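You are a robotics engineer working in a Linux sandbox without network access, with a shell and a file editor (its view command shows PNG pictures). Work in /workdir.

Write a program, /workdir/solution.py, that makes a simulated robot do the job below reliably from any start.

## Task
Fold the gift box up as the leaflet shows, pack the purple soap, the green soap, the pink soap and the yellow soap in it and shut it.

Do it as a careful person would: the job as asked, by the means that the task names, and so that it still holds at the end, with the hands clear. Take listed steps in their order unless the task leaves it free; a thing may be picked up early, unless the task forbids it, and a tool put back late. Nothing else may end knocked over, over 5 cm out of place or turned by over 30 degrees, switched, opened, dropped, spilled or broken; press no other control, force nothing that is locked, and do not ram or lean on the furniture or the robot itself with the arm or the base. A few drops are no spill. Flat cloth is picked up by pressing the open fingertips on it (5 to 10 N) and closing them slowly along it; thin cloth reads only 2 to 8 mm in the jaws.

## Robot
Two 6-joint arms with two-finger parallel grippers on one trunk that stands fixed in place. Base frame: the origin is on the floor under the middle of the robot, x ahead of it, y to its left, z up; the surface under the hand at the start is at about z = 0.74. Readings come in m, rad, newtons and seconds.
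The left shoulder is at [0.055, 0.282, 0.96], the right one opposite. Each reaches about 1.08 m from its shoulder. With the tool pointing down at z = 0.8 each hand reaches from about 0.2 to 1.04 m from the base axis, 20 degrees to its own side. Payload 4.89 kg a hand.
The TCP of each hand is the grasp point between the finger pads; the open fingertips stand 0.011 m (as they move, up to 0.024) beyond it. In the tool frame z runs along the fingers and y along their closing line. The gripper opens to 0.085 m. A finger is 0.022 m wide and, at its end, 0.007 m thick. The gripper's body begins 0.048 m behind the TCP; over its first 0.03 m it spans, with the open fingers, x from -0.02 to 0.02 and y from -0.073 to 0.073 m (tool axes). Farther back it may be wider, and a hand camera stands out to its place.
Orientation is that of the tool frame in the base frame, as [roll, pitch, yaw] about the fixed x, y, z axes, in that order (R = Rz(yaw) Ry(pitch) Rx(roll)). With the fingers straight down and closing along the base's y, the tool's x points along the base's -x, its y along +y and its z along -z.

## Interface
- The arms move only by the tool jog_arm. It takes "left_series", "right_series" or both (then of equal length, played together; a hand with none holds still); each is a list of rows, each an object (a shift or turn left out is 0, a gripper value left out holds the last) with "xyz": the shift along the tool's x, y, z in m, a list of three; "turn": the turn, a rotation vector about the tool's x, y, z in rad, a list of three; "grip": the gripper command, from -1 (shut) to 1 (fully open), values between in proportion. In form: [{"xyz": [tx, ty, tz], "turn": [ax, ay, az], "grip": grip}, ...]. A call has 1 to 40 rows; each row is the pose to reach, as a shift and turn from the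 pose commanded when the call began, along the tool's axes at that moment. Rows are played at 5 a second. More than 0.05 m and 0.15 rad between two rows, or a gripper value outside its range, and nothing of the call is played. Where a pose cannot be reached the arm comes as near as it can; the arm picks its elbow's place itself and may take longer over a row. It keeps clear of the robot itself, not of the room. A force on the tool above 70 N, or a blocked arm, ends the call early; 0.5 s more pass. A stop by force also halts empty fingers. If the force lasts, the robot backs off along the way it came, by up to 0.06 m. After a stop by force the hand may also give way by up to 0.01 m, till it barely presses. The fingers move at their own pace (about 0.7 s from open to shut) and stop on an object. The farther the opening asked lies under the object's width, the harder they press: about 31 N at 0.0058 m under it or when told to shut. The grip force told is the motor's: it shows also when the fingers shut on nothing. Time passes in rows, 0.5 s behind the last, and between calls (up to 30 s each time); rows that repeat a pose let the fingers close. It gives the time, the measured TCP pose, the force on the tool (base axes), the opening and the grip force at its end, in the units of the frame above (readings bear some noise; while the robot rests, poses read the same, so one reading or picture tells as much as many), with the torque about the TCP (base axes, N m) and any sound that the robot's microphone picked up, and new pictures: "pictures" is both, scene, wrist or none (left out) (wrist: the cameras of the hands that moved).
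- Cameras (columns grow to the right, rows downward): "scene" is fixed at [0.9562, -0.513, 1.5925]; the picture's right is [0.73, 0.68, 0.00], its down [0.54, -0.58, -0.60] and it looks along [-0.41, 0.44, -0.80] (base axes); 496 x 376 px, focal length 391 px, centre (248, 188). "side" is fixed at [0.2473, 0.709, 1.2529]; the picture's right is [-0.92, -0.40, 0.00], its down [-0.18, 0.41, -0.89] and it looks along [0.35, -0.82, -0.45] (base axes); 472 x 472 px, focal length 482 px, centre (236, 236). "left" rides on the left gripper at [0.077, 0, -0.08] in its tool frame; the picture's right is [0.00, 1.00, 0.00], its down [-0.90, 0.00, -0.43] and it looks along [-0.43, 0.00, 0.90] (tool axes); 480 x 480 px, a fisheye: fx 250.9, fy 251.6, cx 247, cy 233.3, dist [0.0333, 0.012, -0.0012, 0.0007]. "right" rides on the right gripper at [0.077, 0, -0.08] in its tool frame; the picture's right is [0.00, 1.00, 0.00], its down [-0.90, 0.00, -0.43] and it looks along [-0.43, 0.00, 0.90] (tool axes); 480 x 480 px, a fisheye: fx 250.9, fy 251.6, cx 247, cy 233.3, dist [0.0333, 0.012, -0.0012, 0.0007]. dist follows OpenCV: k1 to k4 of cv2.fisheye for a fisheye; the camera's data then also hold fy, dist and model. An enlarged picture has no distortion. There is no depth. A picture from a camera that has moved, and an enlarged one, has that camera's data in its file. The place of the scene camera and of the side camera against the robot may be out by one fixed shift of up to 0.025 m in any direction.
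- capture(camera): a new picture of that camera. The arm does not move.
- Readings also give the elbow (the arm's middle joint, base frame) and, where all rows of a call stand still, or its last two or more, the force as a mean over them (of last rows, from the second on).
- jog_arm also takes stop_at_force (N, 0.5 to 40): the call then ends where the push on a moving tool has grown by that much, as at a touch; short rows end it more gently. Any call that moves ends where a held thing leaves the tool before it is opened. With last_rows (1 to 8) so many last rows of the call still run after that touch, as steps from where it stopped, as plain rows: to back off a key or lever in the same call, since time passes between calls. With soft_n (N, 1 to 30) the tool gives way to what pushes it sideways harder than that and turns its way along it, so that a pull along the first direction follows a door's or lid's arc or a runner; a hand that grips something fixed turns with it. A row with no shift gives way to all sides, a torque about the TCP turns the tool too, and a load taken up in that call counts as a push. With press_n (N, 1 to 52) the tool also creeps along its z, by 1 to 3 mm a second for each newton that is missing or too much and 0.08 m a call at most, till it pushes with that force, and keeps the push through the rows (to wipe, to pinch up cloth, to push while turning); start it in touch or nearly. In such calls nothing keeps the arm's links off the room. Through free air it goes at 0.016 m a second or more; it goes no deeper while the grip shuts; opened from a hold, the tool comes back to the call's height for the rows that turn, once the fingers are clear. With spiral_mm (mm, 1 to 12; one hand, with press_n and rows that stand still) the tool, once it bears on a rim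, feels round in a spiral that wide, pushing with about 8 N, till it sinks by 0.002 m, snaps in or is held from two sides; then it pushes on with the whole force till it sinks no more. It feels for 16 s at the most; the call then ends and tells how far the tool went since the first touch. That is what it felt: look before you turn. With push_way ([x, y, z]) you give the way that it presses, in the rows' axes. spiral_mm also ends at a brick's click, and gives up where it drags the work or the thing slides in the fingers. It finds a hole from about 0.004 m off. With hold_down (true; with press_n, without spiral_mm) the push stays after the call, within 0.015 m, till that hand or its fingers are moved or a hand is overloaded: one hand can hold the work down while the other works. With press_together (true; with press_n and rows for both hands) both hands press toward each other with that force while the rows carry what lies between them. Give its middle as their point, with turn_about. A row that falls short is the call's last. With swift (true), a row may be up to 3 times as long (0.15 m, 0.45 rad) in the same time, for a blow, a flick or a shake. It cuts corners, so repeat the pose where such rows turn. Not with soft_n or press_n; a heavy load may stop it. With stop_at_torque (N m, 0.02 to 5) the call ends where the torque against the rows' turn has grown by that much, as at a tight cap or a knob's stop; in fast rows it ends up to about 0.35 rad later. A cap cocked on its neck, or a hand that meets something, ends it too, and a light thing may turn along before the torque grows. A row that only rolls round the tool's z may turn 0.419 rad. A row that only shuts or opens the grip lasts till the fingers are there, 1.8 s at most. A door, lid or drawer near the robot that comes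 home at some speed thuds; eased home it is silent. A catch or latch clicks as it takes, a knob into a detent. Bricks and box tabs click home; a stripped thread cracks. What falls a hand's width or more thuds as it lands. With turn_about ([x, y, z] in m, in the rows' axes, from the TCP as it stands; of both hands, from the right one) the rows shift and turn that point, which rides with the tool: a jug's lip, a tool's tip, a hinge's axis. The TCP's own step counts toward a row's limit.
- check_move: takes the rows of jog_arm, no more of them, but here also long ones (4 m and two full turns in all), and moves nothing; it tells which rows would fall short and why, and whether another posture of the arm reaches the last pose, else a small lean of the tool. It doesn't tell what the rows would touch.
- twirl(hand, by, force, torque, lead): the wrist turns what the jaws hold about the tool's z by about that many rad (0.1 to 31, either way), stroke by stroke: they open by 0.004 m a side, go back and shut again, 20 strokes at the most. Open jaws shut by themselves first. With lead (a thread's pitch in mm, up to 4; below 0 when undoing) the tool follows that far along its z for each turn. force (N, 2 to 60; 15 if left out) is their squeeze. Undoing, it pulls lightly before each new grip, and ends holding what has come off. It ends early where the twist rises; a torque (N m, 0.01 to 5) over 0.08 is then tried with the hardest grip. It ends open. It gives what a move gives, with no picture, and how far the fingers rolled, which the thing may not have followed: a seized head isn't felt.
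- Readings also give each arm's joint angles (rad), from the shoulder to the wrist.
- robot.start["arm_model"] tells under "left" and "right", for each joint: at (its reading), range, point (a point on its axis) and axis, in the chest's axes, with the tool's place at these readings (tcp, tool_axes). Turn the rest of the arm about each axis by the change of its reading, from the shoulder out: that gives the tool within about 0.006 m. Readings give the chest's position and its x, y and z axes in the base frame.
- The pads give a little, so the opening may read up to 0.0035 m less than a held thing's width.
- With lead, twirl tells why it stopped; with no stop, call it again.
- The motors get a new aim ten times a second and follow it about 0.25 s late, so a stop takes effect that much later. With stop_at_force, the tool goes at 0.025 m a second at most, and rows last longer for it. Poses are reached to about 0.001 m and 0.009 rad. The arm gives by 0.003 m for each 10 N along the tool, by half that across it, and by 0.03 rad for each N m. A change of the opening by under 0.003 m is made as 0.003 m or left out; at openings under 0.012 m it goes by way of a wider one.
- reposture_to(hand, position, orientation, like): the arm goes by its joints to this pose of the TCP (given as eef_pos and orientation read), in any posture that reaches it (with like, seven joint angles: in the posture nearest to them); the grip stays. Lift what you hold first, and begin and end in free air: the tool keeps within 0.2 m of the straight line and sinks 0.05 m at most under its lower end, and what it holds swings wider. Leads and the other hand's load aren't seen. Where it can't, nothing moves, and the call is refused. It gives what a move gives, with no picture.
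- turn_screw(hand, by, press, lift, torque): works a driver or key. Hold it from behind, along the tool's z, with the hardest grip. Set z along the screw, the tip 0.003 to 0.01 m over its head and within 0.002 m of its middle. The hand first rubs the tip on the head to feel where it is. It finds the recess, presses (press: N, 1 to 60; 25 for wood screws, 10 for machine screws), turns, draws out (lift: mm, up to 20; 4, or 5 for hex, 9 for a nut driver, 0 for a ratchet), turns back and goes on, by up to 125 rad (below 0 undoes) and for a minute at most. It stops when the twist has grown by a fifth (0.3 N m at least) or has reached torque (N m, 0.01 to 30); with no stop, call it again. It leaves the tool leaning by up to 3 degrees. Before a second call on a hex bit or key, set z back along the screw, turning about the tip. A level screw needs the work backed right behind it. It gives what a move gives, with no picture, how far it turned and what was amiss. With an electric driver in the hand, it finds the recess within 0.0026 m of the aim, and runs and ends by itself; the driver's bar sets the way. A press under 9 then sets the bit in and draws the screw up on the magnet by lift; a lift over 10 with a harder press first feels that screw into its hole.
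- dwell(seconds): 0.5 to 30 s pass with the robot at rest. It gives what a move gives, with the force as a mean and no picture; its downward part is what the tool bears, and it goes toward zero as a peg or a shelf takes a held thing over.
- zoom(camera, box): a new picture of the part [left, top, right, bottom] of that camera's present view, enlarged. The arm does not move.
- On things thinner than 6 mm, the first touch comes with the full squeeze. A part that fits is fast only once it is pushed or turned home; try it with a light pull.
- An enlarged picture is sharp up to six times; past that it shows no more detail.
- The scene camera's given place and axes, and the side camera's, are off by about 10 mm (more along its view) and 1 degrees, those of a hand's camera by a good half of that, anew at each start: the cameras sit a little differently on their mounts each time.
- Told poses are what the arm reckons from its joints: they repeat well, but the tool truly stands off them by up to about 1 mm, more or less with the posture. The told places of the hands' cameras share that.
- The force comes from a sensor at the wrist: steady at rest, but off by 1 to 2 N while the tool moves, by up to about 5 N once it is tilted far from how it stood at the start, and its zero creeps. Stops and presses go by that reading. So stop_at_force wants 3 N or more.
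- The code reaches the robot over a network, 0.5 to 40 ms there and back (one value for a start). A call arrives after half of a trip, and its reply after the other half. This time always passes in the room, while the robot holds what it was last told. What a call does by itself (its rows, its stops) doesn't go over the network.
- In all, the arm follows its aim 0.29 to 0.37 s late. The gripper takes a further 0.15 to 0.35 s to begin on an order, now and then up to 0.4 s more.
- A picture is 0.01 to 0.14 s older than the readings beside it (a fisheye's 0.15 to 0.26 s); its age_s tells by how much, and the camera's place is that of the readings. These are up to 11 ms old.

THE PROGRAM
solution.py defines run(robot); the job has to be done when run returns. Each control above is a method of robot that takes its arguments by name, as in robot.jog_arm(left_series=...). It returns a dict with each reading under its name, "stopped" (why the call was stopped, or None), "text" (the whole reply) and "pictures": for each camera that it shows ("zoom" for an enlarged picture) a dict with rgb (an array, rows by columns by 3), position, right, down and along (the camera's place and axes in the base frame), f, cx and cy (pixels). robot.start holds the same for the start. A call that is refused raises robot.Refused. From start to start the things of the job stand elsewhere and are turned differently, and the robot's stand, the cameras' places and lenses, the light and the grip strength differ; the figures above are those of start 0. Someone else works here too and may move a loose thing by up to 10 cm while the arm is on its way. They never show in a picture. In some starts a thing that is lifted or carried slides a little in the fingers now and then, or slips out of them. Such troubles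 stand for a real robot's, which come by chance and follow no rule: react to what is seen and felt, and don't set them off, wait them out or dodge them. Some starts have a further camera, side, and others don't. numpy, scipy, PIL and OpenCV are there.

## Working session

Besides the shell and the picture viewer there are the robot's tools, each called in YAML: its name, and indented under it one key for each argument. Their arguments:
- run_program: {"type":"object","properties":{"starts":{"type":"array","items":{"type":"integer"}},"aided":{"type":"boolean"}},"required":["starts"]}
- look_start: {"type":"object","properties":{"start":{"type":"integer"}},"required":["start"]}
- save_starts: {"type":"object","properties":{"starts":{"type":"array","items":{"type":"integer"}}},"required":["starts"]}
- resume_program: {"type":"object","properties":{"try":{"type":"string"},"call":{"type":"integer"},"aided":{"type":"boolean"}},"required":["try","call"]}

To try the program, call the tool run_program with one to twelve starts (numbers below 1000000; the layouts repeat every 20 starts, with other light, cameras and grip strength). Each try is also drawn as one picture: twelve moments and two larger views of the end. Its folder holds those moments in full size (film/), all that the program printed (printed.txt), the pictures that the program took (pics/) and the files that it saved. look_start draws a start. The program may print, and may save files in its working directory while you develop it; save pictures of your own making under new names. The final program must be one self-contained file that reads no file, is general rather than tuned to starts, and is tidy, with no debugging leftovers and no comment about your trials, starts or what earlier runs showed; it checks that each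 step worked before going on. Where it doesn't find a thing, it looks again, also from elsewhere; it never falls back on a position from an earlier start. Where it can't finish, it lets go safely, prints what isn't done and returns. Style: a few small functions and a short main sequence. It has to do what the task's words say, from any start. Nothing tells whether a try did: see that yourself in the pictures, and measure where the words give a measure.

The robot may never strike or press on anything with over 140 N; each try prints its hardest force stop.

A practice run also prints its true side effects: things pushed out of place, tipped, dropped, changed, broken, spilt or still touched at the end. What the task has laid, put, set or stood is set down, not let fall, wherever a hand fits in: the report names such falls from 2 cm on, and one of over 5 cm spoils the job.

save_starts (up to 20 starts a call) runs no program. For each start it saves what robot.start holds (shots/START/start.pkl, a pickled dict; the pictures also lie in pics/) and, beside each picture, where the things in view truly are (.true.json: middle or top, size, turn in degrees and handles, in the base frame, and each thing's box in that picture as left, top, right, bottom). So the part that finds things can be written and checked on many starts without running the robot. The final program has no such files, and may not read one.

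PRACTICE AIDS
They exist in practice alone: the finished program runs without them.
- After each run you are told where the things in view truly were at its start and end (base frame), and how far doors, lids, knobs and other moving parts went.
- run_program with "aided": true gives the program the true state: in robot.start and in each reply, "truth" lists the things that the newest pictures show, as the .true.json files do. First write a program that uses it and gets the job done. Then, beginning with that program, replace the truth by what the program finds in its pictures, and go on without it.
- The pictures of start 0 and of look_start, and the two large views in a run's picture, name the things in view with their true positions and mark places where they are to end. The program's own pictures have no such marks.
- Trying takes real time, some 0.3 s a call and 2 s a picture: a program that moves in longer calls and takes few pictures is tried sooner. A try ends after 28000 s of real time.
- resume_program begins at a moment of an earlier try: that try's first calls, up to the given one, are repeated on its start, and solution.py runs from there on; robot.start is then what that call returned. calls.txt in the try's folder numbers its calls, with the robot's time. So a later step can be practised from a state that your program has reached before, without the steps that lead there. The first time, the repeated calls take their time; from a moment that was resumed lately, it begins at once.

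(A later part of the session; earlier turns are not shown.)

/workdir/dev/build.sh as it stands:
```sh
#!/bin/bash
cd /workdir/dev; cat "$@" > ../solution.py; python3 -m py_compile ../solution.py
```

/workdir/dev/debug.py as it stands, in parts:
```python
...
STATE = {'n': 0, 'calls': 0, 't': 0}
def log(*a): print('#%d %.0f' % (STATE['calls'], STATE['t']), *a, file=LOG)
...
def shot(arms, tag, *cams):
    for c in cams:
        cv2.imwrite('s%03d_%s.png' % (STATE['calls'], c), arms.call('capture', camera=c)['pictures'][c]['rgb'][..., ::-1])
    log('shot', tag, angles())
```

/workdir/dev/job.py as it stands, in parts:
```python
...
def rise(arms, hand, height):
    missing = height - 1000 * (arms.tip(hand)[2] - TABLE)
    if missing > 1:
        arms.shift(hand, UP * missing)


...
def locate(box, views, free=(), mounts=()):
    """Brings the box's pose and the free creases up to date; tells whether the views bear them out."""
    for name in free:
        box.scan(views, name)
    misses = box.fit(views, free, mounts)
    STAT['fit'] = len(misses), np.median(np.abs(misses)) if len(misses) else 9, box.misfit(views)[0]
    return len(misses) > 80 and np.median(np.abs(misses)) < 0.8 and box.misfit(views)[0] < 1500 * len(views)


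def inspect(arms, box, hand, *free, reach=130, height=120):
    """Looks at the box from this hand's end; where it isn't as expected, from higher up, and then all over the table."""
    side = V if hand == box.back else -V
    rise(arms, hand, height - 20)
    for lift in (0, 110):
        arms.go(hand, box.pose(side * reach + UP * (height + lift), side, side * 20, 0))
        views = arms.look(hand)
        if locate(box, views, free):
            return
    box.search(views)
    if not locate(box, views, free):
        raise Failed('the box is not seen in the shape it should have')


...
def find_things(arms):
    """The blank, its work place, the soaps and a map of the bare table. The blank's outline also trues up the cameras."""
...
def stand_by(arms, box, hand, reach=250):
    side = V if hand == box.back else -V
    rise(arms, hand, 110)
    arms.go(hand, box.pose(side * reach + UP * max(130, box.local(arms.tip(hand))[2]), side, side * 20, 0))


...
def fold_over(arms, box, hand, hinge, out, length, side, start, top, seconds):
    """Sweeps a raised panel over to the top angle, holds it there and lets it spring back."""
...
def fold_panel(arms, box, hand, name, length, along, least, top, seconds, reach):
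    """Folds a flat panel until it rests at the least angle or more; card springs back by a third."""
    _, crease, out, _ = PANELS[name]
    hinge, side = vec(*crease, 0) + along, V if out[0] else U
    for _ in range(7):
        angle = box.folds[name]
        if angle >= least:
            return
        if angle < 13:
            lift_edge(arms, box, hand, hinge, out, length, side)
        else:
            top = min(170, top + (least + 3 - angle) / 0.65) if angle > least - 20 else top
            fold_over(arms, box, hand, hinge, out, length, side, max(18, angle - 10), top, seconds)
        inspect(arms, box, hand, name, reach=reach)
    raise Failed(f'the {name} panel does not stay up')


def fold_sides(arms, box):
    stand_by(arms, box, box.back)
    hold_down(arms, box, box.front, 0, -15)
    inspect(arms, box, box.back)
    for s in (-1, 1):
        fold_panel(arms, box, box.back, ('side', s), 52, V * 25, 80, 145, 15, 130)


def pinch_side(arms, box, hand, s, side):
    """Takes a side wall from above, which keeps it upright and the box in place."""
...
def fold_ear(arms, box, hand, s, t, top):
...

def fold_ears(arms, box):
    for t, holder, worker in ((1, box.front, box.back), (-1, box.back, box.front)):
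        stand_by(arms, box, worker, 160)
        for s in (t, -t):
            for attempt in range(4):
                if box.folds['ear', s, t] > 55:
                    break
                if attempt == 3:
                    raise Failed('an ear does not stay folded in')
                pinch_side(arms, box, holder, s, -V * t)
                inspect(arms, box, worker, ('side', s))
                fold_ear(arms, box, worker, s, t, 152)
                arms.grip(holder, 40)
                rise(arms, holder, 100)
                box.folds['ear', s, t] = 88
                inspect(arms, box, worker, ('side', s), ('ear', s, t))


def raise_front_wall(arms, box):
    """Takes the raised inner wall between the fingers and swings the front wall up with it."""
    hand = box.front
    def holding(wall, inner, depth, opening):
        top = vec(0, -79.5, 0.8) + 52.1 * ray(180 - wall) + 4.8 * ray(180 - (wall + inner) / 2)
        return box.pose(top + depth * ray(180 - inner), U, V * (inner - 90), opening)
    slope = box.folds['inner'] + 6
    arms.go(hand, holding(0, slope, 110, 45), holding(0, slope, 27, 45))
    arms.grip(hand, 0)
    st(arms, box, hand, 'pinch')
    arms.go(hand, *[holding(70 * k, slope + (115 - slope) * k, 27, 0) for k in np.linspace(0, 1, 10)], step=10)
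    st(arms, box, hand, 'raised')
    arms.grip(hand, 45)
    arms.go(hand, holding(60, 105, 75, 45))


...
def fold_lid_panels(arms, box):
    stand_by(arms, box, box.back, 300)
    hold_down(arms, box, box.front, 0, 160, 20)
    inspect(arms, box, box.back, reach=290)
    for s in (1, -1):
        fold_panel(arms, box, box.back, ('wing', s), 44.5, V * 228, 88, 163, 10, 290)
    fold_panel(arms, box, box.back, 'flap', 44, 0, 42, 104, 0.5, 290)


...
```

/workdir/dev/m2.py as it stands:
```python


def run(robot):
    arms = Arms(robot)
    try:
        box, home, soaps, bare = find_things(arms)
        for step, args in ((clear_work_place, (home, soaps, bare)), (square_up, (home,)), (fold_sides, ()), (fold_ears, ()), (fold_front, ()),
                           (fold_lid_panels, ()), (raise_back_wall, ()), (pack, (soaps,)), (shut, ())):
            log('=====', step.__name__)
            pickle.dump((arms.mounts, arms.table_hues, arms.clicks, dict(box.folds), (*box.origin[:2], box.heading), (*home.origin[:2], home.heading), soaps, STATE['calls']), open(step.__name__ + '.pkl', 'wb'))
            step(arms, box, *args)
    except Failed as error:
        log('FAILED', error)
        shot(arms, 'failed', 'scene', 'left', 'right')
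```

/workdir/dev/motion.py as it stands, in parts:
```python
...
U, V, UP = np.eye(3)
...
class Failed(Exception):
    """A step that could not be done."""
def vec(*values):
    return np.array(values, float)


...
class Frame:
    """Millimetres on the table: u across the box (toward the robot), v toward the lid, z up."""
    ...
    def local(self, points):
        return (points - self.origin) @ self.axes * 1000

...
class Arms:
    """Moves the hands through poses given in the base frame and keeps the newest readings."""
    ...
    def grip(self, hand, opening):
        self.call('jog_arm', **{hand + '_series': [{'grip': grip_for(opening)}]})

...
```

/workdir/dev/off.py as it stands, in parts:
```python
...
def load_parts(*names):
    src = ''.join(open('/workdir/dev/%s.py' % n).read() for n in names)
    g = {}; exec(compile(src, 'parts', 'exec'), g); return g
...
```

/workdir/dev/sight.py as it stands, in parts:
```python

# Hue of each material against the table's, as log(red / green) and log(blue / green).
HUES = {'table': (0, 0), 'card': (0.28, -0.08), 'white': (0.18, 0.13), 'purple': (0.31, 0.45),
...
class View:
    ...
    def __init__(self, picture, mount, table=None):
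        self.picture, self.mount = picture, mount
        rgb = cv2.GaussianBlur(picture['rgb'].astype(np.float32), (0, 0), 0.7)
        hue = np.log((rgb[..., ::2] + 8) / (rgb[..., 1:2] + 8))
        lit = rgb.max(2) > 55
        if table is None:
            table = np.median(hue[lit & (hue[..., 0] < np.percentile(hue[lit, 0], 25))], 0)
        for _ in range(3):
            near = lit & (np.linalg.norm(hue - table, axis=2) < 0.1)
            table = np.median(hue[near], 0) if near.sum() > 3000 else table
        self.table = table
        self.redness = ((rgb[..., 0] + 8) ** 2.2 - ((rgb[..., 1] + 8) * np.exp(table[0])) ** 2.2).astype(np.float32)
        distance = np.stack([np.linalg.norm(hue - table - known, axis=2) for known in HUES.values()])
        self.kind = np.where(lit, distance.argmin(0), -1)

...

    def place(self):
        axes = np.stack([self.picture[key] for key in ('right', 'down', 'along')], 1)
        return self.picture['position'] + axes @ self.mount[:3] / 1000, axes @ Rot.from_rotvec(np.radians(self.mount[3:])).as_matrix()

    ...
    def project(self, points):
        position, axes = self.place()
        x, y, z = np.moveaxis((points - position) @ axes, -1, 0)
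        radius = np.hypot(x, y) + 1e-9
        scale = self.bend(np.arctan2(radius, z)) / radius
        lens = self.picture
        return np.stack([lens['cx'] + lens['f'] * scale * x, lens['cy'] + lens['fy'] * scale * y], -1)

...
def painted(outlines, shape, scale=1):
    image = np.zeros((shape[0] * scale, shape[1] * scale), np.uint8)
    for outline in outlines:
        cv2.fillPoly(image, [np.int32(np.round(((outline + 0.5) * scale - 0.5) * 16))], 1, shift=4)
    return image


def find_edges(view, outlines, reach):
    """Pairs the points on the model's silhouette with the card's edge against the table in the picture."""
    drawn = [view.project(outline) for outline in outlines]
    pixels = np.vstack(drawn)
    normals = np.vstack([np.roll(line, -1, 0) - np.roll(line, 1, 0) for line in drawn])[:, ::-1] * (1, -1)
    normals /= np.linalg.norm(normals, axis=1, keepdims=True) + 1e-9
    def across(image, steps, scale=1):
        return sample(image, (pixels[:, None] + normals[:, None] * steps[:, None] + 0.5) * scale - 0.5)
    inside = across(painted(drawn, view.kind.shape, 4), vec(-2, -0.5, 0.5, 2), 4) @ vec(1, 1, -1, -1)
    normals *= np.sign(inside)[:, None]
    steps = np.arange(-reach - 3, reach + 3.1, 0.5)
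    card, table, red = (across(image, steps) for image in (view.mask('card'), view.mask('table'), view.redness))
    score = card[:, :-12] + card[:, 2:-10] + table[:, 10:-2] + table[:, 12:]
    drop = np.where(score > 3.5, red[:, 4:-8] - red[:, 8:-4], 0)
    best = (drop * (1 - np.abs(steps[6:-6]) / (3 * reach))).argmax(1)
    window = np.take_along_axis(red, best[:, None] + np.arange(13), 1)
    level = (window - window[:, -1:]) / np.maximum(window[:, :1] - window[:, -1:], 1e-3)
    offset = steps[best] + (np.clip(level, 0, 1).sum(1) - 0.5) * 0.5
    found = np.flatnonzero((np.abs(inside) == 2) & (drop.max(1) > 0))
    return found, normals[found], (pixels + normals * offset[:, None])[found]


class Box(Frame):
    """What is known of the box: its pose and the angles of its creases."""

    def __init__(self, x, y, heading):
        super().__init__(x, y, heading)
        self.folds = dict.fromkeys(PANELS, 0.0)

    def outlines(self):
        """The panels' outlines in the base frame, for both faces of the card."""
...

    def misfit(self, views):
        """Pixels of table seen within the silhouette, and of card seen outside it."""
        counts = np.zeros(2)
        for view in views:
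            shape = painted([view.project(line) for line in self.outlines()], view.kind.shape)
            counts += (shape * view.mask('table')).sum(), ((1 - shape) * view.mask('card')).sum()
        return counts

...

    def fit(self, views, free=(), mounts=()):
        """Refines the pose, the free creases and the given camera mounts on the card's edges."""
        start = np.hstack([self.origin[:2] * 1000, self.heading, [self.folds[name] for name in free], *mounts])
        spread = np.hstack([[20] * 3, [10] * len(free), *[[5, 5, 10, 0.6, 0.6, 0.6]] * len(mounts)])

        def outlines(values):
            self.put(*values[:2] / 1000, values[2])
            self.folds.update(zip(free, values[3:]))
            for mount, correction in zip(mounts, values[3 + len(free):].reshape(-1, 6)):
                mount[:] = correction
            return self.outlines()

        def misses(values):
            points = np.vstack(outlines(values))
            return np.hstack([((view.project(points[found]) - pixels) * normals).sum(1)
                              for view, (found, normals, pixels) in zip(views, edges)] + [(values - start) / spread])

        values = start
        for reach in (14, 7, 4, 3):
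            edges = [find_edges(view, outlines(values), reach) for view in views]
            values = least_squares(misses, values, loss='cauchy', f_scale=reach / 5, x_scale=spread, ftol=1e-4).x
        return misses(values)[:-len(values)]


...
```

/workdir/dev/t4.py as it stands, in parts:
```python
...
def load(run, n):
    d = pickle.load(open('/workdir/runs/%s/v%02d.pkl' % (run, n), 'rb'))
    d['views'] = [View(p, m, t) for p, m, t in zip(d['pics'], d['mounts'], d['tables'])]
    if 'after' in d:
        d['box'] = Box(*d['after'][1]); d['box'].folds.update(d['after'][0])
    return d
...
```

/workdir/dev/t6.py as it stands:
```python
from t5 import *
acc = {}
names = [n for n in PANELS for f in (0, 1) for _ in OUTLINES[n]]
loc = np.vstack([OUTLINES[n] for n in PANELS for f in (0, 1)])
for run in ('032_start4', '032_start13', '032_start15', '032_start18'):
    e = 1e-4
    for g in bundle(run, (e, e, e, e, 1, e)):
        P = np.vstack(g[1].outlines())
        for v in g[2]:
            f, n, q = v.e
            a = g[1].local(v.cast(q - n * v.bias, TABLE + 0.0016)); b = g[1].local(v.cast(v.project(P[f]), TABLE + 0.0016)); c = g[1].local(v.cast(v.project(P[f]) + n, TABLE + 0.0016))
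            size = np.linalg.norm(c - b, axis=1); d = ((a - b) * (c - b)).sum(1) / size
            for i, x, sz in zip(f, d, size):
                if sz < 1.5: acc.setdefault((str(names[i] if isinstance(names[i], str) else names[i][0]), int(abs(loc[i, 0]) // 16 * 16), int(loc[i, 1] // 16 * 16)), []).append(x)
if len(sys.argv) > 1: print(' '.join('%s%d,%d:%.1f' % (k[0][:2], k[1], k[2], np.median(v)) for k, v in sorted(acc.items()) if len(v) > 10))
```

```bash
cd /workdir
for s in 4 13 7; do echo == $s; cut -c1-190 runs/033_start$s/log.txt | grep -v "w42" | grep -v " hold \| edge "; done
```

```text
== 4
#24 29 v00 ok n2931 m0.24 x851 (642 -41 -51.8) err [-0.  -1.2] 0.2  |  [-0.4  8.8 -5.3  0.1 -0.7  0.2] [ 3.1 -4.4  7.4  0.1 -0.   0.3]
#24 29 ===== clear_work_place
#79 106 ===== square_up
#83 110 v10 ok n620 m0.27 x116 (642 -41 -51.8) err [ 0.2 -1.3] 0.2  | 
#92 125 v11 ok n562 m0.41 x174 (643 22 -79.1) err [ 0.3 -1.5] -0.1  | 
#101 137 v12 ok n523 m0.34 x114 (639 30 -88.6) err [ 0.8 -1.6] -0.1  | 
#101 137 ===== fold_sides
#108 148 v13 ok n178 m0.12 x14 (639 28 -88.4) err [ 0.9 -0. ] 0.6  | 
#117 163 v14 ok n204 m0.16 x9 (639 28 -88.5) err [ 0.9 -0.1] 0.5 (side,-1)=26 | LS=27
#119 169   over 145 r tip [-63.5  14.5  28.6] F [-3.8 -2.3  3.4] gap 0.0
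#125 191 v15 ok n171 m0.22 x10 (640 28 -88.6) err [-0.1  0.2] 0.4 (side,-1)=86 | LS=84
#134 205 v16 ok n163 m0.21 x11 (640 28 -88.4) err [0.6 0.4] -0.4 (side,1)=31 | LS=84 RS=25
#136 212   over 145 r tip [62.4 14.9 28.5] F [ 4.1 -0.9  2.3] gap 0.0
#142 233 v17 ok n158 m0.18 x14 (641 28 -88.4) err [0.1 0.2] -0.4 (side,1)=79 | LS=84 RS=83
#144 239   over 151 r tip [60.4 15.3 25.1] F [6.  0.7 5.4] gap 0.0
#150 261 v18 ok n156 m0.15 x38 (641 28 -88.3) err [0.5 0.3] -0.3 (side,1)=75 | LS=84 RBE=-7 RFE=-7 RS=87
#152 268   over 164 r tip [57.3 15.2 21.4] F [ 6.8  0.3 12.7] gap 0.0
#158 289 v19 ok n156 m0.20 x596 (641 28 -88.2) err [0.6 0.4] -0.2 (side,1)=52 | LS=84 RBE=-35 RFE=-35 RS=95
#160 296   over 164 r tip [56.5 14.1 19. ] F [ 3.  -0.7  5.8] gap 0.0
#166 318 v20 ok n162 m0.19 x514 (642 28 -88.2) err [0.4 0.4] -0.2 (side,1)=61 | LS=84 RBE=-35 RFE=-35 RS=95
#168 324   over 170 r tip [54.6 15.  15.5] F [ 3.7 -0.2  7.3] gap 0.0
#174 347 v21 ok n159 m0.19 x759 (642 28 -88.1) err [0.4 0.5] -0.1 (side,1)=48 | LS=84 RBE=-44 RFE=-44 RS=97
#176 354   over 170 r tip [55.  14.8 15.6] F [3.8 0.1 7.8] gap 0.0
#182 376 v22 ok n153 m0.18 x558 (642 28 -88.0) err [0.1 0.5] -0.0 (side,1)=70 | LS=84 RBE=-44? RFE=-44 RS=97
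#182 376 FAILED the ('side', 1) panel does not stay up
#185 376 shot failed LS=84 RBE=-44? RFE=-44 RS=97
== 13
#24 28 v00 ok n2594 m0.15 x1097 (531 21 144.1) err [-0.8 -0.2] 0.1  |  [-2.8  0.7 -0.1 -0.1  0.2 -0.1] [ 2.7 -1.  -3.3  0.3  0.2 -0.3]
#24 28 ===== clear_work_place
#42 55 ===== square_up
#46 59 v04 ok n511 m0.16 x98 (531 21 144.1) err [-1.  -0.1] 0.1  | 
#55 74 v05 ok n522 m0.17 x84 (478 -33 110.2) err [-0.8  0.3] -0.2  | 
#64 86 v06 ok n596 m0.27 x88 (479 -31 101.9) err [-0.8  0.3] -0.1  | 
#73 98 v07 ok n639 m0.36 x88 (486 -29 95.6) err [-0.3  0. ] -0.2  | 
#82 110 v08 ok n598 m0.32 x115 (494 -30 91.2) err [-0.2  0.5] -0.2  | 
#82 110 ===== fold_sides
#89 119 v09 ok n239 m0.14 x56 (495 -29 91.3) err [-1.   0.1] 0.3  | 
#99 135 v10 ok n280 m0.16 x57 (495 -28 91.3) err [-0.1  0.6] 0.3 (side,-1)=27 | RS=26
#101 141   over 145 l tip [-63.   14.6  27.9] F [-2.6 -0.5  1.6] gap 0.0
#107 164 v11 ok n215 m0.22 x45 (495 -29 91.4) err [-0.3  0.4] 0.4 (side,-1)=85 | RS=83
#116 178 v12 ok n230 m0.21 x46 (497 -29 90.8) err [-1.4  1.1] -0.2 (side,1)=2 | LS=2 RS=83
#125 192 v13 ok n272 m0.20 x36 (499 -29 90.5) err [-1.8  1.5] 0.5 (side,1)=28 | LS=27 RS=83
#127 198   over 145 l tip [62.6 14.5 27.3] F [ 7.1 -0.4  2.5] gap 0.0
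#133 220 v14 ok n189 m0.19 x116 (498 -28 90.3) err [-0.3  1.6] 0.3 (side,1)=84 | LS=85 RS=83
#133 220 ===== fold_ears
#138 227   pinch r tip [ 85.3 -35.2  25.4] F [ 1.4  2.2 -1.9] gap 2.0
#141 229 v15 ok n189 m0.27 x171 (500 -28 90.2) err [-0.7  1.6] 0.2 (side,1)=89 | LS=90 RS=83
#143 235   ear l tip [55.  50.9 13.9] F [0.3 1.2 0.1] gap 0.0
#150 249 v16 ok n233 m0.31 x93 (500 -29 90.2) err [-0.9  1.1] 0.2 (side,1)=84 (ear,1,1)=83 | LBE=88 LS=86 RS=83?
#153 254   pinch r tip [-86.  -34.5  25.6] F [ 0.8  1.8 -2.1] gap 2.0
#156 256 v17 ok n187 m0.26 x52 (500 -29 90.2) err [-0.4  2. ] 0.2 (side,-1)=91 | LBE=88 LS=85 RS=90
#158 262   ear l tip [-54.8  50.5  13.7] F [0.3 0.8 0.2] gap 0.0
#165 275 v18 ok n219 m0.23 x78 (501 -29 90.1) err [-0.6  1.4] 0.1 (side,-1)=85 (ear,-1,1)=35 | LBE=88 LS=85? RBE=90 RS=84
#168 280   pinch r tip [-86.2 -35.3  25.3] F [ 0.7  2.2 -1.5] gap 2.0
#171 282 v19 ok n191 m0.27 x73 (501 -29 90.1) err [-0.8  2.1] 0.1 (side,-1)=91 | LBE=88 LS=85 RBE=90 RS=90
#173 288   ear l tip [-54.4  51.2  14. ] F [ 0.9  0.8 -1.3] gap 0.0
#180 301 v20 ok n225 m0.27 x72 (501 -29 90.1) err [-0.9  1.1] 0.1 (side,-1)=85 (ear,-1,1)=35 | LBE=88 LS=85? RBE=91 RS=84
#183 305   pinch r tip [-86.2 -35.4  25.1] F [ 0.7  2.2 -1.6] gap 2.0
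#186 307 v21 ok n186 m0.21 x76 (501 -29 90.1) err [-0.4  1.7] 0.1 (side,-1)=91 | LBE=88 LS=85 RBE=91 RS=90
#188 313   ear l tip [-54.5  51.1  13.7] F [0.5 1.5 0.6] gap 0.0
#195 327 v22 ok n218 m0.28 x67 (501 -29 90.1) err [-0.4  1.2] 0.1 (side,-1)=85 (ear,-1,1)=31 | LBE=88 LS=85? RBE=92 RS=84
#195 327 FAILED an ear does not stay folded in
#198 327 shot failed LBE=88 LS=85? RBE=92 RS=84
== 7
#24 28 v00 ok n3127 m0.19 x1730 (776 9 -115.2) err [ 0. -1.] 0.1  |  [ 3.2 -0.4  5.7 -0.5  0.7  0.7] [-0.2  7.2 -1.4  0.5  0.2 -0.8]
#24 28 ===== clear_work_place
#79 104 ===== square_up
#83 108 v10 ok n721 m0.20 x114 (776 9 -115.1) err [ 0.2 -1.1] 0.2  | 
#92 123 v11 ok n656 m0.26 x54 (702 29 -96.2) err [-0.2 -0.6] 0.1  | 
#101 135 v12 ok n600 m0.25 x72 (686 30 -91.0) err [-0.9 -0.2] -0.0  | 
#101 135 ===== fold_sides
#108 145 v13 ok n182 m0.19 x22 (686 31 -91.1) err [-1.1 -1.9] -0.1  | 
#117 160 v14 ok n209 m0.14 x9 (687 31 -91.1) err [-0.5 -1.7] -0.1 (side,-1)=23 | LS=24
#119 167   over 145 r tip [-62.3  15.2  28.5] F [-4.2  0.2  1.6] gap 0.0
#125 190 v15 ok n148 m0.18 x5 (687 31 -91.2) err [-1.4 -1.5] -0.2 (side,-1)=87 | LS=84
#134 205 v16 ok n183 m0.22 x3 (689 30 -91.1) err [-1.7 -1.5] -0.1 (side,1)=28 | LS=84 RS=26
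#136 213   over 145 r tip [63.1 15.  28.2] F [ 5.2 -0.9  0.3] gap 0.0
#142 235 v17 ok n129 m0.14 x72 (690 30 -90.9) err [-2.8 -0.7] 0.1 (side,1)=82 | LS=84 RS=84
#142 235 ===== fold_ears
#147 242   pinch l tip [ 85.7 -33.8  25. ] F [-0.5 -0.  -1.9] gap 2.2
#150 244 v18 ok n139 m0.19 x68 (692 30 -90.9) err [-1.  -0.2] 0.1 (side,1)=89 | LS=84 RS=90
#152 250   ear r tip [54.8 50.4 13.7] F [-0.2  0.6 -0.5] gap 0.0
#159 264 v19 ok n152 m0.14 x5 (692 30 -90.9) err [-1.2 -0.4] 0.1 (side,1)=84 (ear,1,1)=45 | LS=84? RBE=90 RS=85
#162 268   pinch l tip [ 86.3 -35.   24.8] F [-0.2  1.3 -1.3] gap 2.2
#165 270 v20 ok n162 m0.16 x18 (694 30 -91.3) err [-2. -1.] -0.3 (side,1)=88 | LS=84 RBE=90 RS=90
#167 277   ear r tip [55.5 50.7 13.7] F [-0.5  0.4  0.1] gap 0.0
#174 290 v21 ok n162 m0.15 x12 (694 30 -91.4) err [-1.7 -0.8] -0.4 (side,1)=84 (ear,1,1)=36 | LS=84? RBE=91 RS=85
#177 295   pinch l tip [ 86.2 -35.1  24.5] F [-0.8  0.3 -1.8] gap 2.2
#180 297 v22 ok n165 m0.17 x32 (695 30 -91.5) err [-1.4 -1. ] -0.5 (side,1)=89 | LS=84 RBE=91 RS=90
#182 303   ear r tip [54.4 50.6 13.8] F [-0.7  0.3  0.3] gap 0.0
#189 317 v23 ok n170 m0.18 x18 (695 30 -91.5) err [-1.4 -1. ] -0.5 (side,1)=83 (ear,1,1)=35 | LS=84? RBE=91 RS=85
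#189 317 FAILED an ear does not stay folded in
#192 317 shot failed LS=84? RBE=91 RS=85
```

```bash
cd /workdir/dev && python3 t4.py 033_start4 17:0 18:0 && cp t.png t2.png && python3 t4.py 033_start7 17:0 19:0 && python3 -c "
import cv2,numpy as np; cv2.imwrite('t.png',np.vstack([cv2.imread('t2.png'),cv2.imread('t.png')]))"
```

```text
(no output)
```

View /workdir/dev/t.png

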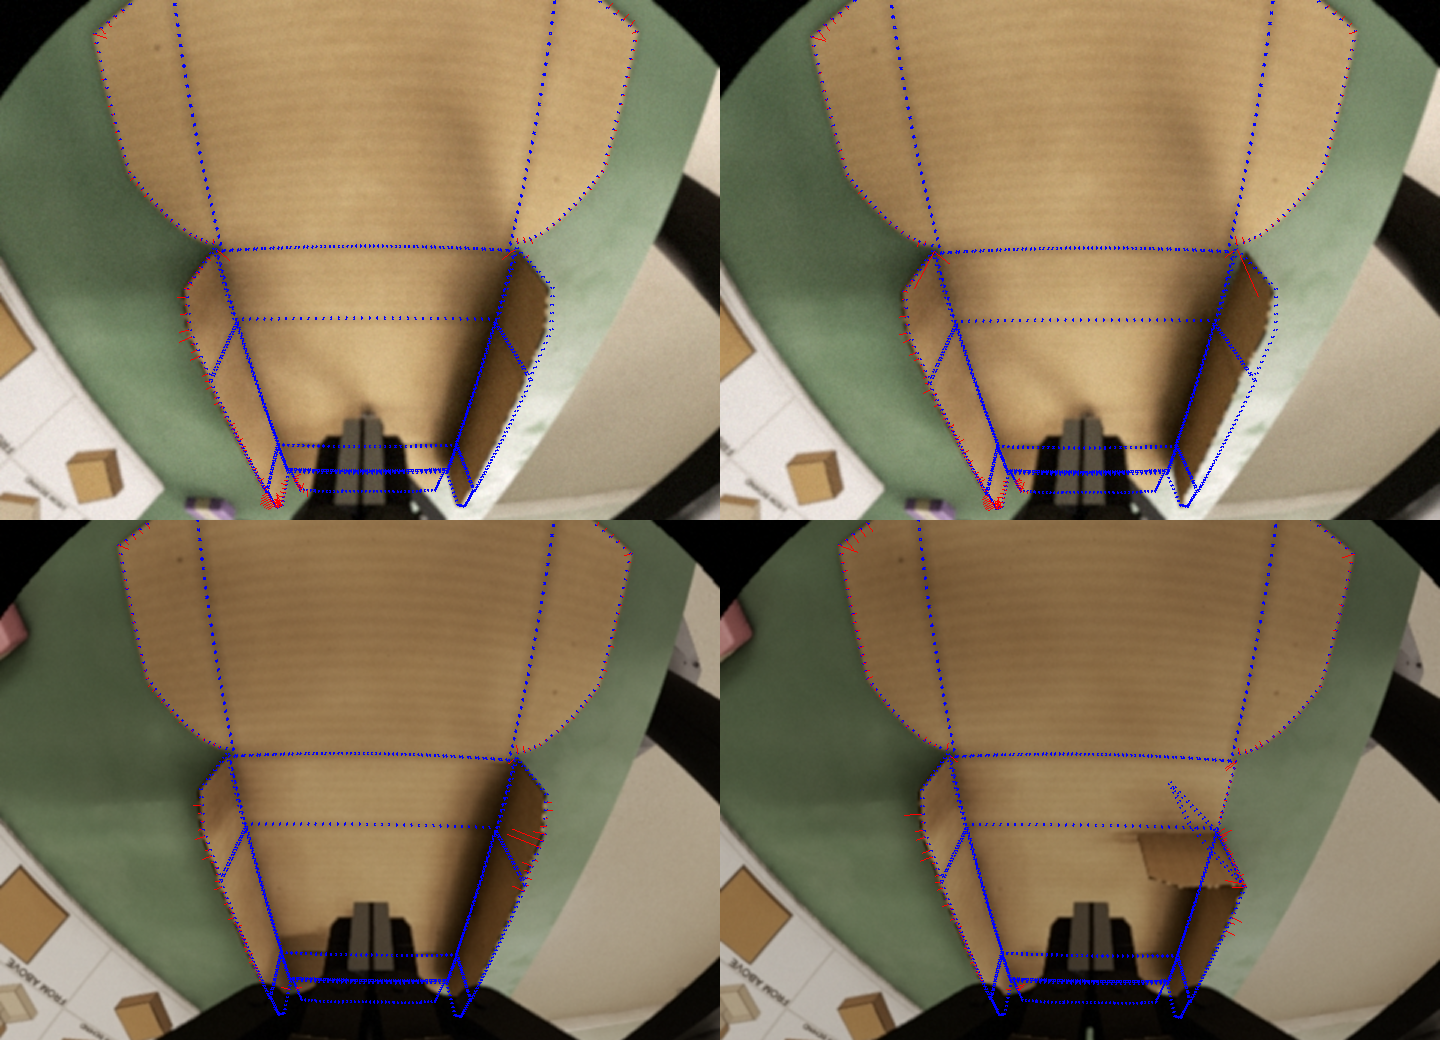

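```bash
cd /workdir/dev && python3 - <<'E'
from t4 import *
for run, n, pts in (('033_start4', 17, [(520,300),(500,400),(510,380),(470,440),(480,380),(560,380),(530,440),(600,330),(362,440),(200,300),(690,400),(100,350)]), ('033_start7', 19, [(450,340),(500,400),(480,440),(470,390),(560,380),(370,410),(200,300),(650,400),(100,350)]), ('033_start13', 14, [(520,300),(500,400),(200,300),(230,400),(370,410),(650,400),(100,350)])):
    d = load(run, n); v = d['views'][0]; rgb = cv2.blur(v.picture['rgb'].astype(np.float32), (3, 3))
    print(run, v.table)
    for x, y in pts:
        c = rgb[int(y / 1.5), int(x / 1.5)]; print('  ', c.round(0), np.log((c[::2] + 8) / (c[1] + 8)) - v.table, end=';')
    print()
E
```

```text
033_start4 [-0.13 -0.26]
   [87. 60. 29.] [ 0.46 -0.35];   [105.  74.  39.] [ 0.46 -0.28];   [106.  75.  39.] [ 0.45 -0.3 ];   [81. 54. 26.] [ 0.49 -0.34];   [54. 34. 14.] [ 0.51 -0.39];   [212. 214. 199.] [0.12 0.19];   [234. 234. 222.] [0.13 0.22];   [188. 195. 170.] [0.1  0.14];   [38. 31. 22.] [0.3 0. ];   [130.  95.  59.] [ 0.43 -0.16];   [179. 163. 138.] [0.22 0.1 ];   [129. 147. 114.] [0.01 0.03];
033_start7 [-0.11 -0.29]
   [113.  78.  44.] [ 0.44 -0.21];   [83. 56. 27.] [ 0.47 -0.31];   [88. 59. 30.] [ 0.46 -0.28];   [27. 15.  2.] [ 0.54 -0.48];   [126. 134. 109.] [0.05 0.1 ];   [34. 27. 17.] [ 0.28 -0.03];   [68. 55. 32.] [ 0.3  -0.17];   [159. 146. 125.] [0.19 0.14];   [100. 111.  83.] [0.01 0.02];
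033_start13 [-0.12 -0.22]
   [195. 160. 116.] [ 0.31 -0.08];   [203. 169. 122.] [ 0.3  -0.09];   [79. 64. 40.] [ 0.3 -0.2];   [125. 127. 103.] [0.11 0.02];   [100.  87.  70.] [0.25 0.03];   [116. 124. 102.] [0.06 0.04];   [228. 215. 199.] [0.18 0.15];
```

```bash
cd /workdir/dev && python3 - <<'E'
s=open('sight.py').read()
a=s.index('# Hue of each'); b=s.index('CELL =')
s=s[:a]+'''# Hues against the table's, as log(red / green) and log(blue / green); shade deepens card and yellow.
HUES = [('table', 0, 0), ('card', 0.28, -0.08), ('card', 0.47, -0.3), ('white', 0.18, 0.13), ('purple', 0.31, 0.45),
        ('green', 0.06, -0.2), ('pink', 0.39, 0.23), ('yellow', 0.26, -0.4), ('yellow', 0.38, -0.75)]
'''+s[b:]
a=s.index('        self.table = table'); b=s.index('    def place(self)')
s=s[:a]+'''        self.table, self.light = table, (rgb / 255) ** 2.2
        nearest = np.argmin([np.linalg.norm(hue - table - known[1:], axis=2) for known in HUES], 0)
        self.masks = {}
        for i, (name, *_) in enumerate(HUES):
            self.masks[name] = self.masks.get(name, 0) + np.float32(lit & (nearest == i))
        glare = rgb[..., 1] > 1.1 * np.median(rgb[near, 1])
        self.masks['backdrop'] = self.masks['table'] + self.masks['white'] * glare

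'''+s[b:]
s=s.replace("lit = rgb.max(2) > 55","lit = rgb.max(2) > 45")
import re
s=re.sub(r"\.mask\(([^)]*)\)", r".masks[\1]", s).replace("view.kind.shape","view.light.shape[:2]")
a=s.index("    card, table, red ="); b=s.index("class Box")
s=s[:a]+'''    card, backdrop, light = (across(image, steps) for image in (view.masks['card'], view.masks['backdrop'], view.light))
    parted = card[:, :-12] + card[:, 2:-10] + backdrop[:, 10:-2] + backdrop[:, 12:] > 3.5
    contrast = parted * np.linalg.norm(light[:, 4:-8] - light[:, 8:-4], axis=2)
    best = (contrast * (1 - np.abs(steps[6:-6]) / (3 * reach))).argmax(1)
    window = np.take_along_axis(light, (best[:, None] + np.arange(13))[..., None], 1)
    window = window - window[:, -1:]
    share = (window * window[:, :1]).sum(2) / ((window[:, :1] ** 2).sum(2) + 1e-9)
    offset = steps[best] + (np.clip(share, 0, 1).sum(1) - 0.5) * 0.5
    found = np.flatnonzero((np.abs(inside) == 2) & parted.any(1))
    return found, normals[found], (pixels + normals * offset[:, None])[found]


'''+s[b:]
a=s.index("    def misfit("); b=s.index("    def fit(")
s=s[:a]+'''    def covered(self, views, weights):
        """The pixels of each material within the silhouette, weighted and summed."""
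        shapes = [painted([view.project(line) for line in self.outlines()], view.light.shape[:2]) for view in views]
        return sum(weight * (shape * view.masks[name]).sum() for view, shape in zip(views, shapes) for name, weight in weights.items())

    def scan(self, views, name):
        """Takes the angle of one crease that suits the silhouette best; of equally good ones, the nearest."""
        expected = self.folds[name]
        def merit(angle):
            self.folds[name] = angle
            return self.covered(views, {'card': 1, 'backdrop': -1}) - abs(angle - expected)
        self.folds[name] = max(range(0, 125, 5), key=merit)

'''+s[b:]
open('sight.py','w').write(s)
j=open('job.py').read()
j=j.replace("box.misfit(views)[0]","box.covered(views, {'table': 1})")
open('job.py','w').write(j)
E
cat > t7.py <<'E'
from t4 import *
import glob
globals().update(load_parts('motion', 'sight', 'job'))
def tname(name, heading):
    lr = lambda s: 'right' if s * heading < 0 else 'left'
    if isinstance(name, str): return 'gift box ' + {'front': 'front wall', 'inner': 'inner wall', 'back': 'back wall', 'lid': 'lid', 'flap': 'lid flap', 'top': 'wall top'}[name]
    return 'gift box %s %s' % (lr(name[1]), {'side': 'side', 'wing': 'lid wing', 'ear': 'back ear' if name[-1] > 0 else 'front ear'}[name[0]])
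for run in sys.argv[1:]:
    out = []
    for f in sorted(glob.glob('/workdir/runs/%s/v*.pkl' % run)):
        d = load(run, int(f[-6:-4]))
        if not d.get('free'): continue
        box = Box(*d['before'][1]); box.folds.update(d['before'][0])
        ok = locate(box, d['views'], d['free'])
        out.append('%s%s %s [%.1f %.1f]' % (f[-6:-4], '' if ok else ' BAD', ' '.join('%.0f/%.0f' % (box.folds[n], d['truth'].get(tname(n, box.heading), {'now': -99})['now']) for n in d['free']), *-box.local(vec(*d['truth']['gift box']['centre']))[:2]))
    print(run, ' | '.join(out))
E
python3 t7.py 033_start4 033_start7 033_start13; GAMMA=1 python3 t6.py
```

```text
033_start4 14 25/27 [0.4 -0.8] | 15 87/84 [-0.7 0.2] | 16 25/25 [0.7 -0.0] | 17 84/83 [0.5 0.3] | 18 88/87 [1.1 0.1] | 19 96/95 [1.1 0.1] | 20 96/95 [0.9 0.2] | 21 98/97 [0.9 0.2] | 22 98/97 [0.6 0.3]
033_start7 14 23/24 [-0.5 -1.9] | 15 87/84 [-1.2 -1.9] | 16 25/26 [-1.1 -2.0] | 17 84/84 [-2.1 -0.8] | 18 90/90 [-0.3 -0.4] | 19 84/85 85/90 [-0.8 -0.2] | 20 89/90 [-1.4 -1.2] | 21 84/85 54/91 [-1.1 -0.8] | 22 90/90 [-0.8 -1.1] | 23 84/85 52/91 [-0.9 -1.0]
033_start13 10 27/26 [-0.1 0.4] | 11 85/83 [-0.3 0.3] | 12 2/2 [-1.4 1.0] | 13 28/27 [-1.7 1.3] | 14 85/85 [-0.1 1.6] | 15 90/90 [-0.2 1.5] | 16 85/86 85/88 [-0.5 1.0] | 17 92/90 [-0.9 1.9] | 18 86/84 85/90 [-1.1 1.2] | 19 92/90 [-1.4 2.0] | 20 86/84 90/91 [-1.3 1.0] | 21 92/90 [-0.9 1.6] | 22 86/84 85/92 [-0.8 1.2]
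032_start4 mad 0.266 err [-0.4  0.3  0.2  0.4  0.5  0.5]
    [ 2.15  9.29 -4.62  0.09 -0.97  0.18 -0.   -0.    0.   -0.    0.24 -0.  ] [ 3.49 -4.08  8.25  0.18 -0.15  0.35 -0.    0.    0.   -0.   -0.19 -0.  ]
032_start13 mad 0.258 err [1.1 1.1 0.8 0.5 0.4 1.  0.4 0.7]
    [-1.78  0.91  2.76  0.    0.06 -0.1  -0.    0.    0.   -0.   -0.4  -0.  ] [ 2.45  0.73 -3.16  0.52  0.11 -0.11 -0.   -0.    0.    0.    0.09 -0.  ]
032_start15 mad 0.234 err [ 0.2 -0.5  0.9 -0.2 -0.1  0. ]
    [ 3.5  -3.05 -6.39 -0.49  0.62 -0.27  0.   -0.   -0.    0.   -0.24  0.  ] [-0.98 -5.63 -2.17 -0.53  0.06 -0.24  0.    0.    0.   -0.   -0.07  0.  ]
032_start18 mad 0.254 err [-0.5  0.7 -0.5  0.1]
    [ 3.85 -0.28 -3.92  0.54 -0.66  0.15  0.   -0.    0.   -0.   -0.01  0.  ] [ 5.02 -0.86 -0.31 -0.21  0.19 -0.43 -0.    0.   -0.   -0.    0.38 -0.  ]
```

```bash
cd /workdir/dev && python3 - <<'E'
j=open('job.py').read()
j=j.replace("def inspect(arms, box, hand, *free, reach=130, height=120):","def inspect(arms, box, hand, *free, reach=130, height=120, lean=20):").replace("side * reach + UP * (height + lift), side, side * 20, 0)","side * reach + UP * (height + lift), side, side * lean, 0)")
a=j.index("def fold_ears"); b=j.index("def raise_front_wall")
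j=j[:a]+'''def fold_ears(arms, box):
    ears = [('ear', 1, 1), ('ear', -1, 1), ('ear', -1, -1), ('ear', 1, -1)]
    for _ in range(3):
        for _, s, t in [ear for ear in ears if box.folds[ear] < 68]:
            holder, worker = (box.front, box.back)[::t]
            stand_by(arms, box, worker, 160)
            pinch_side(arms, box, holder, s, -V * t)
            inspect(arms, box, worker, ('side', s))
            fold_ear(arms, box, worker, s, t, 150)
            arms.grip(holder, 40)
            rise(arms, holder, 100)
            box.folds.update({('side', s): 85, ('ear', s, t): 88})
        stand_by(arms, box, box.back)
        inspect(arms, box, box.front, ('side', 1), ('side', -1), *ears, reach=-60, height=110, lean=0)
        if all(box.folds[ear] >= 68 for ear in ears):
            return
    raise Failed('an ear does not stay folded in')


'''+j[b:]
j=j.replace('''            top = min(170, top + (least + 3 - angle) / 0.65) if angle > least - 20 else top
            fold_over(arms, box, hand, hinge, out, length, side, max(18, angle - 10), top, seconds)
''','''            fold_over(arms, box, hand, hinge, out, length, side, max(18, angle - 10), top, seconds)
            top = min(top + 6, 170)
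''').replace("52, V * 25, 80, 145, 15, 130","52, V * 25, 76, 145, 15, 130").replace("44.5, V * 228, 88, 163, 10, 290","44.5, V * 228, 86, 163, 10, 290")
open('job.py','w').write(j)
E
cat > m2.py <<'E'


def run(robot):
    arms = Arms(robot)
    STATE['t'] = arms.now['t']
    try:
        if RESUME:
            mounts, arms.table_hues, arms.clicks, folds, pose, home, soaps, STATE['calls'] = pickle.loads(RESUME[1])
            for h in mounts: arms.mounts[h][:] = mounts[h]
            box = Box(*pose); box.folds.update(folds); home = Frame(*home); bare = None
        else:
            box, home, soaps, bare = find_things(arms)
        steps = ((clear_work_place, (home, soaps, bare)), (square_up, (home,)), (fold_sides, ()), (fold_ears, ()), (fold_front, ()),
                 (fold_lid_panels, ()), (raise_back_wall, ()), (pack, (soaps,)), (shut, ()))
        names = [s[0].__name__ for s in steps]
        for step, args in steps[names.index(RESUME[0]) if RESUME else 0:names.index(RESUME[2]) + 1 if RESUME and RESUME[2] else None]:
            log('=====', step.__name__)
            pickle.dump((arms.mounts, arms.table_hues, arms.clicks, dict(box.folds), (*box.origin[:2], box.heading), (*home.origin[:2], home.heading), soaps, STATE['calls']), open(step.__name__ + '.pkl', 'wb'))
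            step(arms, box, *args)
    except Failed as error:
        log('FAILED', error)
        shot(arms, 'failed', 'scene', 'left', 'right')
E
cat > mk.sh <<'E'
#!/bin/bash
# mk.sh [RUN STEP [LASTSTEP]]: build the dev program, optionally for resuming
cd /workdir/dev
python3 - "$@" <<'P'
import sys, pickle
a = sys.argv[1:]
if a:
    b = open('/workdir/runs/%s/%s.pkl' % (a[0], a[1]), 'rb').read(); print('resume', a[0], 'call', pickle.loads(b)[-1])
    open('res.py', 'w').write('\nRESUME = %r\n' % ((a[1], b, a[2] if len(a) > 2 else None),))
else: open('res.py', 'w').write('\nRESUME = None\n')
P
./build.sh motion.py sight.py job.py debug.py res.py m2.py
E
cat > lg.sh <<'E'
#!/bin/bash
# lg.sh RUNPREFIX [FROMSTEP]: logs of a batch from a step on
cd /workdir; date
for d in runs/$1*; do echo "== $d"; grep '!!\|BAD\|NONE' <(sed "/===== ${2:-clear}/,\$d" $d/log.txt) | cut -c1-150; sed -n "/===== ${2:-clear}/,\$p" $d/log.txt | grep -v " hold \| edge " | sed 's/  */ /g; s/gap //' | cut -c1-170; done
E
chmod +x mk.sh lg.sh; ./mk.sh
```

```text
(no output)
```

run_program:
  starts: [4,13]
  aided: true

```text
start 4: the program ran to its end; ended at 436 s after 258 calls; force stops 0; side effects: gift box is still touched; gift box inner is still touched; picture: runs/034_start4/film.png
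truly, at the start (base frame, m): gift box middle [0.643, -0.042, 0.741], turned -142.0 degrees; soap middle [0.857, 0.291, 0.75], turned -169.0 degrees; gift box inside top [0.644, -0.043, 0.742], turned -142.0 degrees; soap middle [0.728, 0.287, 0.75], turned -118.0 degrees; soap middle [0.779, -0.384, 0.75], turned 108.0 degrees; soap middle [0.885, -0.234, 0.752], turned -137.0 degrees; gift box left front ear middle [0.665, 0.111, 0.741], turned to 0.0 degrees (shut 90.0, open 0.0); gift box right side middle [0.555, -0.111, 0.741], turned to -0.0 degrees (shut 90.0, open 0.0); gift box right back ear middle [0.62, -0.193, 0.741], turned to 0.0 degrees (shut 90.0, open 0.0); gift box inner wall middle [0.543, 0.085, 0.741], turned to -0.0 degrees (shut 90.0, open 0.0); gift box wall top middle [0.56, 0.064, 0.741], turned to -0.0 degrees (shut 90.0, open 0.0); gift box right front ear middle [0.489, -0.027, 0.741], turned to -0.0 degrees (shut 90.0, open 0.0); gift box front wall middle [0.578, 0.041, 0.741], turned to -0.0 degrees (shut 90.0, open 0.0); gift box right lid wing middle [0.693, -0.272, 0.741], turned to 0.0 degrees (shut 90.0, open 0.0); gift box back wall middle [0.709, -0.125, 0.741], turned to 0.0 degrees (shut 90.0, open 0.0); gift box left side middle [0.731, 0.028, 0.741], turned to 0.0 degrees (shut 90.0, open 0.0)
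truly, at the end (base frame, m): gift box middle [0.644, 0.028, 0.741], turned -177.0 degrees; soap middle [0.857, 0.291, 0.75], turned -169.0 degrees; gift box inside top [0.644, 0.027, 0.742], turned -177.0 degrees; soap middle [0.653, 0.302, 0.75], turned -180.0 degrees; soap middle [0.758, -0.486, 0.75], turned -180.0 degrees; soap middle [0.658, -0.474, 0.75], turned 180.0 degrees; gift box wall top middle [0.64, 0.106, 0.795], turned to 38.8 degrees (shut 90.0, open 0.0); gift box inner wall middle [0.641, 0.097, 0.772], turned to 122.4 degrees (shut 90.0, open 0.0); gift box front wall middle [0.64, 0.108, 0.767], turned to 89.9 degrees (shut 90.0, open 0.0); gift box right front ear middle [0.583, 0.103, 0.768], turned to 89.6 degrees (shut 90.0, open 0.0); gift box left front ear middle [0.698, 0.108, 0.768], turned to 89.6 degrees (shut 90.0, open 0.0); gift box right back ear middle [0.588, -0.052, 0.768], turned to 87.9 degrees (shut 90.0, open 0.0); gift box left back ear middle [0.707, -0.047, 0.768], turned to 87.7 degrees (shut 90.0, open 0.0); gift box back wall middle [0.649, -0.077, 0.741], turned to 0.1 degrees (shut 90.0, open 0.0); gift box right side middle [0.557, 0.024, 0.767], turned to 87.5 degrees (shut 90.0, open 0.0); gift box left side middle [0.731, 0.032, 0.767], turned to 87.5 degrees (shut 90.0, open 0.0)
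truly, parts that move: gift box left front ear turns from 90 (shut) to 0 (open) degrees: 0 at the start, -6 to 149.3 on the way, 89.6 at the end; gift box right side turns from 90 (shut) to 0 (open) degrees: -0 at the start, -0 to 140.8 on the way, 87.5 at the end; gift box right back ear turns from 90 (shut) to 0 (open) degrees: 0 at the start, -6.4 to 151.2 on the way, 87.9 at the end; gift box inner wall turns from 90 (shut) to 0 (open) degrees: -0 at the start, -0 to 122.4 on the way, 122.4 at the end; gift box wall top turns from 90 (shut) to 0 (open) degrees: -0 at the start, -0.8 to 38.9 on the way, 38.8 at the end; gift box right front ear turns from 90 (shut) to 0 (open) degrees: -0 at the start, -6.5 to 151.4 on the way, 89.6 at the end; gift box front wall turns from 90 (shut) to 0 (open) degrees: -0 at the start, -0 to 89.9 on the way, 89.9 at the end; gift box right lid wing turns from 90 (shut) to 0 (open) degrees: 0 at the start, 0 to 0.1 on the way, 0.1 at the end

start 13: the program ran to its end; ended at 395 s after 228 calls; force stops 0; side effects: gift box is still touched; gift box inner is still touched; picture: runs/034_start13/film.png
truly, at the start (base frame, m): gift box middle [0.53, 0.02, 0.741], turned 54.0 degrees; soap middle [0.52, 0.468, 0.75], turned -168.0 degrees; gift box inside top [0.529, 0.021, 0.742], turned 54.0 degrees; soap middle [0.717, 0.227, 0.75], turned -18.0 degrees; soap middle [0.469, -0.269, 0.75], turned -96.0 degrees; soap middle [0.691, -0.404, 0.75], turned 127.0 degrees; gift box right back ear middle [0.51, 0.172, 0.741], turned to 0.0 degrees (shut 90.0, open 0.0); gift box right side middle [0.596, 0.111, 0.741], turned to -0.0 degrees (shut 90.0, open 0.0); gift box right lid wing middle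 [0.419, 0.228, 0.741], turned to 0.0 degrees (shut 90.0, open 0.0); gift box back wall middle [0.444, 0.082, 0.741], turned to -0.0 degrees (shut 90.0, open 0.0); gift box lid middle [0.362, 0.142, 0.741], turned to -0.0 degrees (shut 90.0, open 0.0); gift box right front ear middle [0.682, 0.048, 0.741], turned to -0.0 degrees (shut 90.0, open 0.0); gift box left front ear middle [0.551, -0.133, 0.741], turned to -0.0 degrees (shut 90.0, open 0.0); gift box front wall middle [0.616, -0.042, 0.741], turned to -0.0 degrees (shut 90.0, open 0.0); gift box left back ear middle [0.379, -0.009, 0.741], turned to 0.0 degrees (shut 90.0, open 0.0); gift box inner wall middle [0.661, -0.075, 0.741], turned to -0.0 degrees (shut 90.0, open 0.0)
truly, at the end (base frame, m): gift box middle [0.499, -0.032, 0.741], turned 0.0 degrees; soap middle [0.52, 0.468, 0.75], turned -168.0 degrees; gift box inside top [0.499, -0.031, 0.742], turned 0.0 degrees; soap middle [0.717, 0.227, 0.75], turned -18.0 degrees; soap middle [0.543, -0.322, 0.75], turned -180.0 degrees; soap middle [0.691, -0.404, 0.75], turned 127.0 degrees; gift box wall top middle [0.499, -0.11, 0.795], turned to 44.1 degrees (shut 90.0, open 0.0); gift box inner wall middle [0.499, -0.102, 0.772], turned to 120.0 degrees (shut 90.0, open 0.0); gift box front wall middle [0.499, -0.112, 0.767], turned to 89.8 degrees (shut 90.0, open 0.0); gift box left front ear middle [0.441, -0.11, 0.768], turned to 89.6 degrees (shut 90.0, open 0.0); gift box right front ear middle [0.557, -0.11, 0.768], turned to 89.6 degrees (shut 90.0, open 0.0); gift box left back ear middle [0.44, 0.046, 0.768], turned to 87.4 degrees (shut 90.0, open 0.0); gift box right back ear middle [0.559, 0.045, 0.768], turned to 88.4 degrees (shut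 90.0, open 0.0); gift box back wall middle [0.5, 0.073, 0.741], turned to 0.0 degrees (shut 90.0, open 0.0); gift box left side middle [0.412, -0.032, 0.767], turned to 87.5 degrees (shut 90.0, open 0.0); gift box right side middle [0.586, -0.033, 0.767], turned to 87.5 degrees (shut 90.0, open 0.0)
truly, parts that move: gift box right back ear turns from 90 (shut) to 0 (open) degrees: 0 at the start, -5.2 to 151.7 on the way, 88.4 at the end; gift box right side turns from 90 (shut) to 0 (open) degrees: -0 at the start, -0 to 140.2 on the way, 87.5 at the end; gift box right lid wing turns from 90 (shut) to 0 (open) degrees: 0 at the start, 0 to 0 on the way, 0 at the end; gift box back wall turns from 90 (shut) to 0 (open) degrees: -0 at the start, -0.1 to -0 on the way, 0 at the end; gift box lid turns from 90 (shut) to 0 (open) degrees: -0 at the start, -0 to 0.1 on the way, 0 at the end; gift box right front ear turns from 90 (shut) to 0 (open) degrees: -0 at the start, -5.3 to 150.6 on the way, 89.6 at the end; gift box left front ear turns from 90 (shut) to 0 (open) degrees: -0 at the start, -8.2 to 153.5 on the way, 89.6 at the end; gift box front wall turns from 90 (shut) to 0 (open) degrees: -0 at the start, -0 to 89.8 on the way, 89.8 at the end
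```

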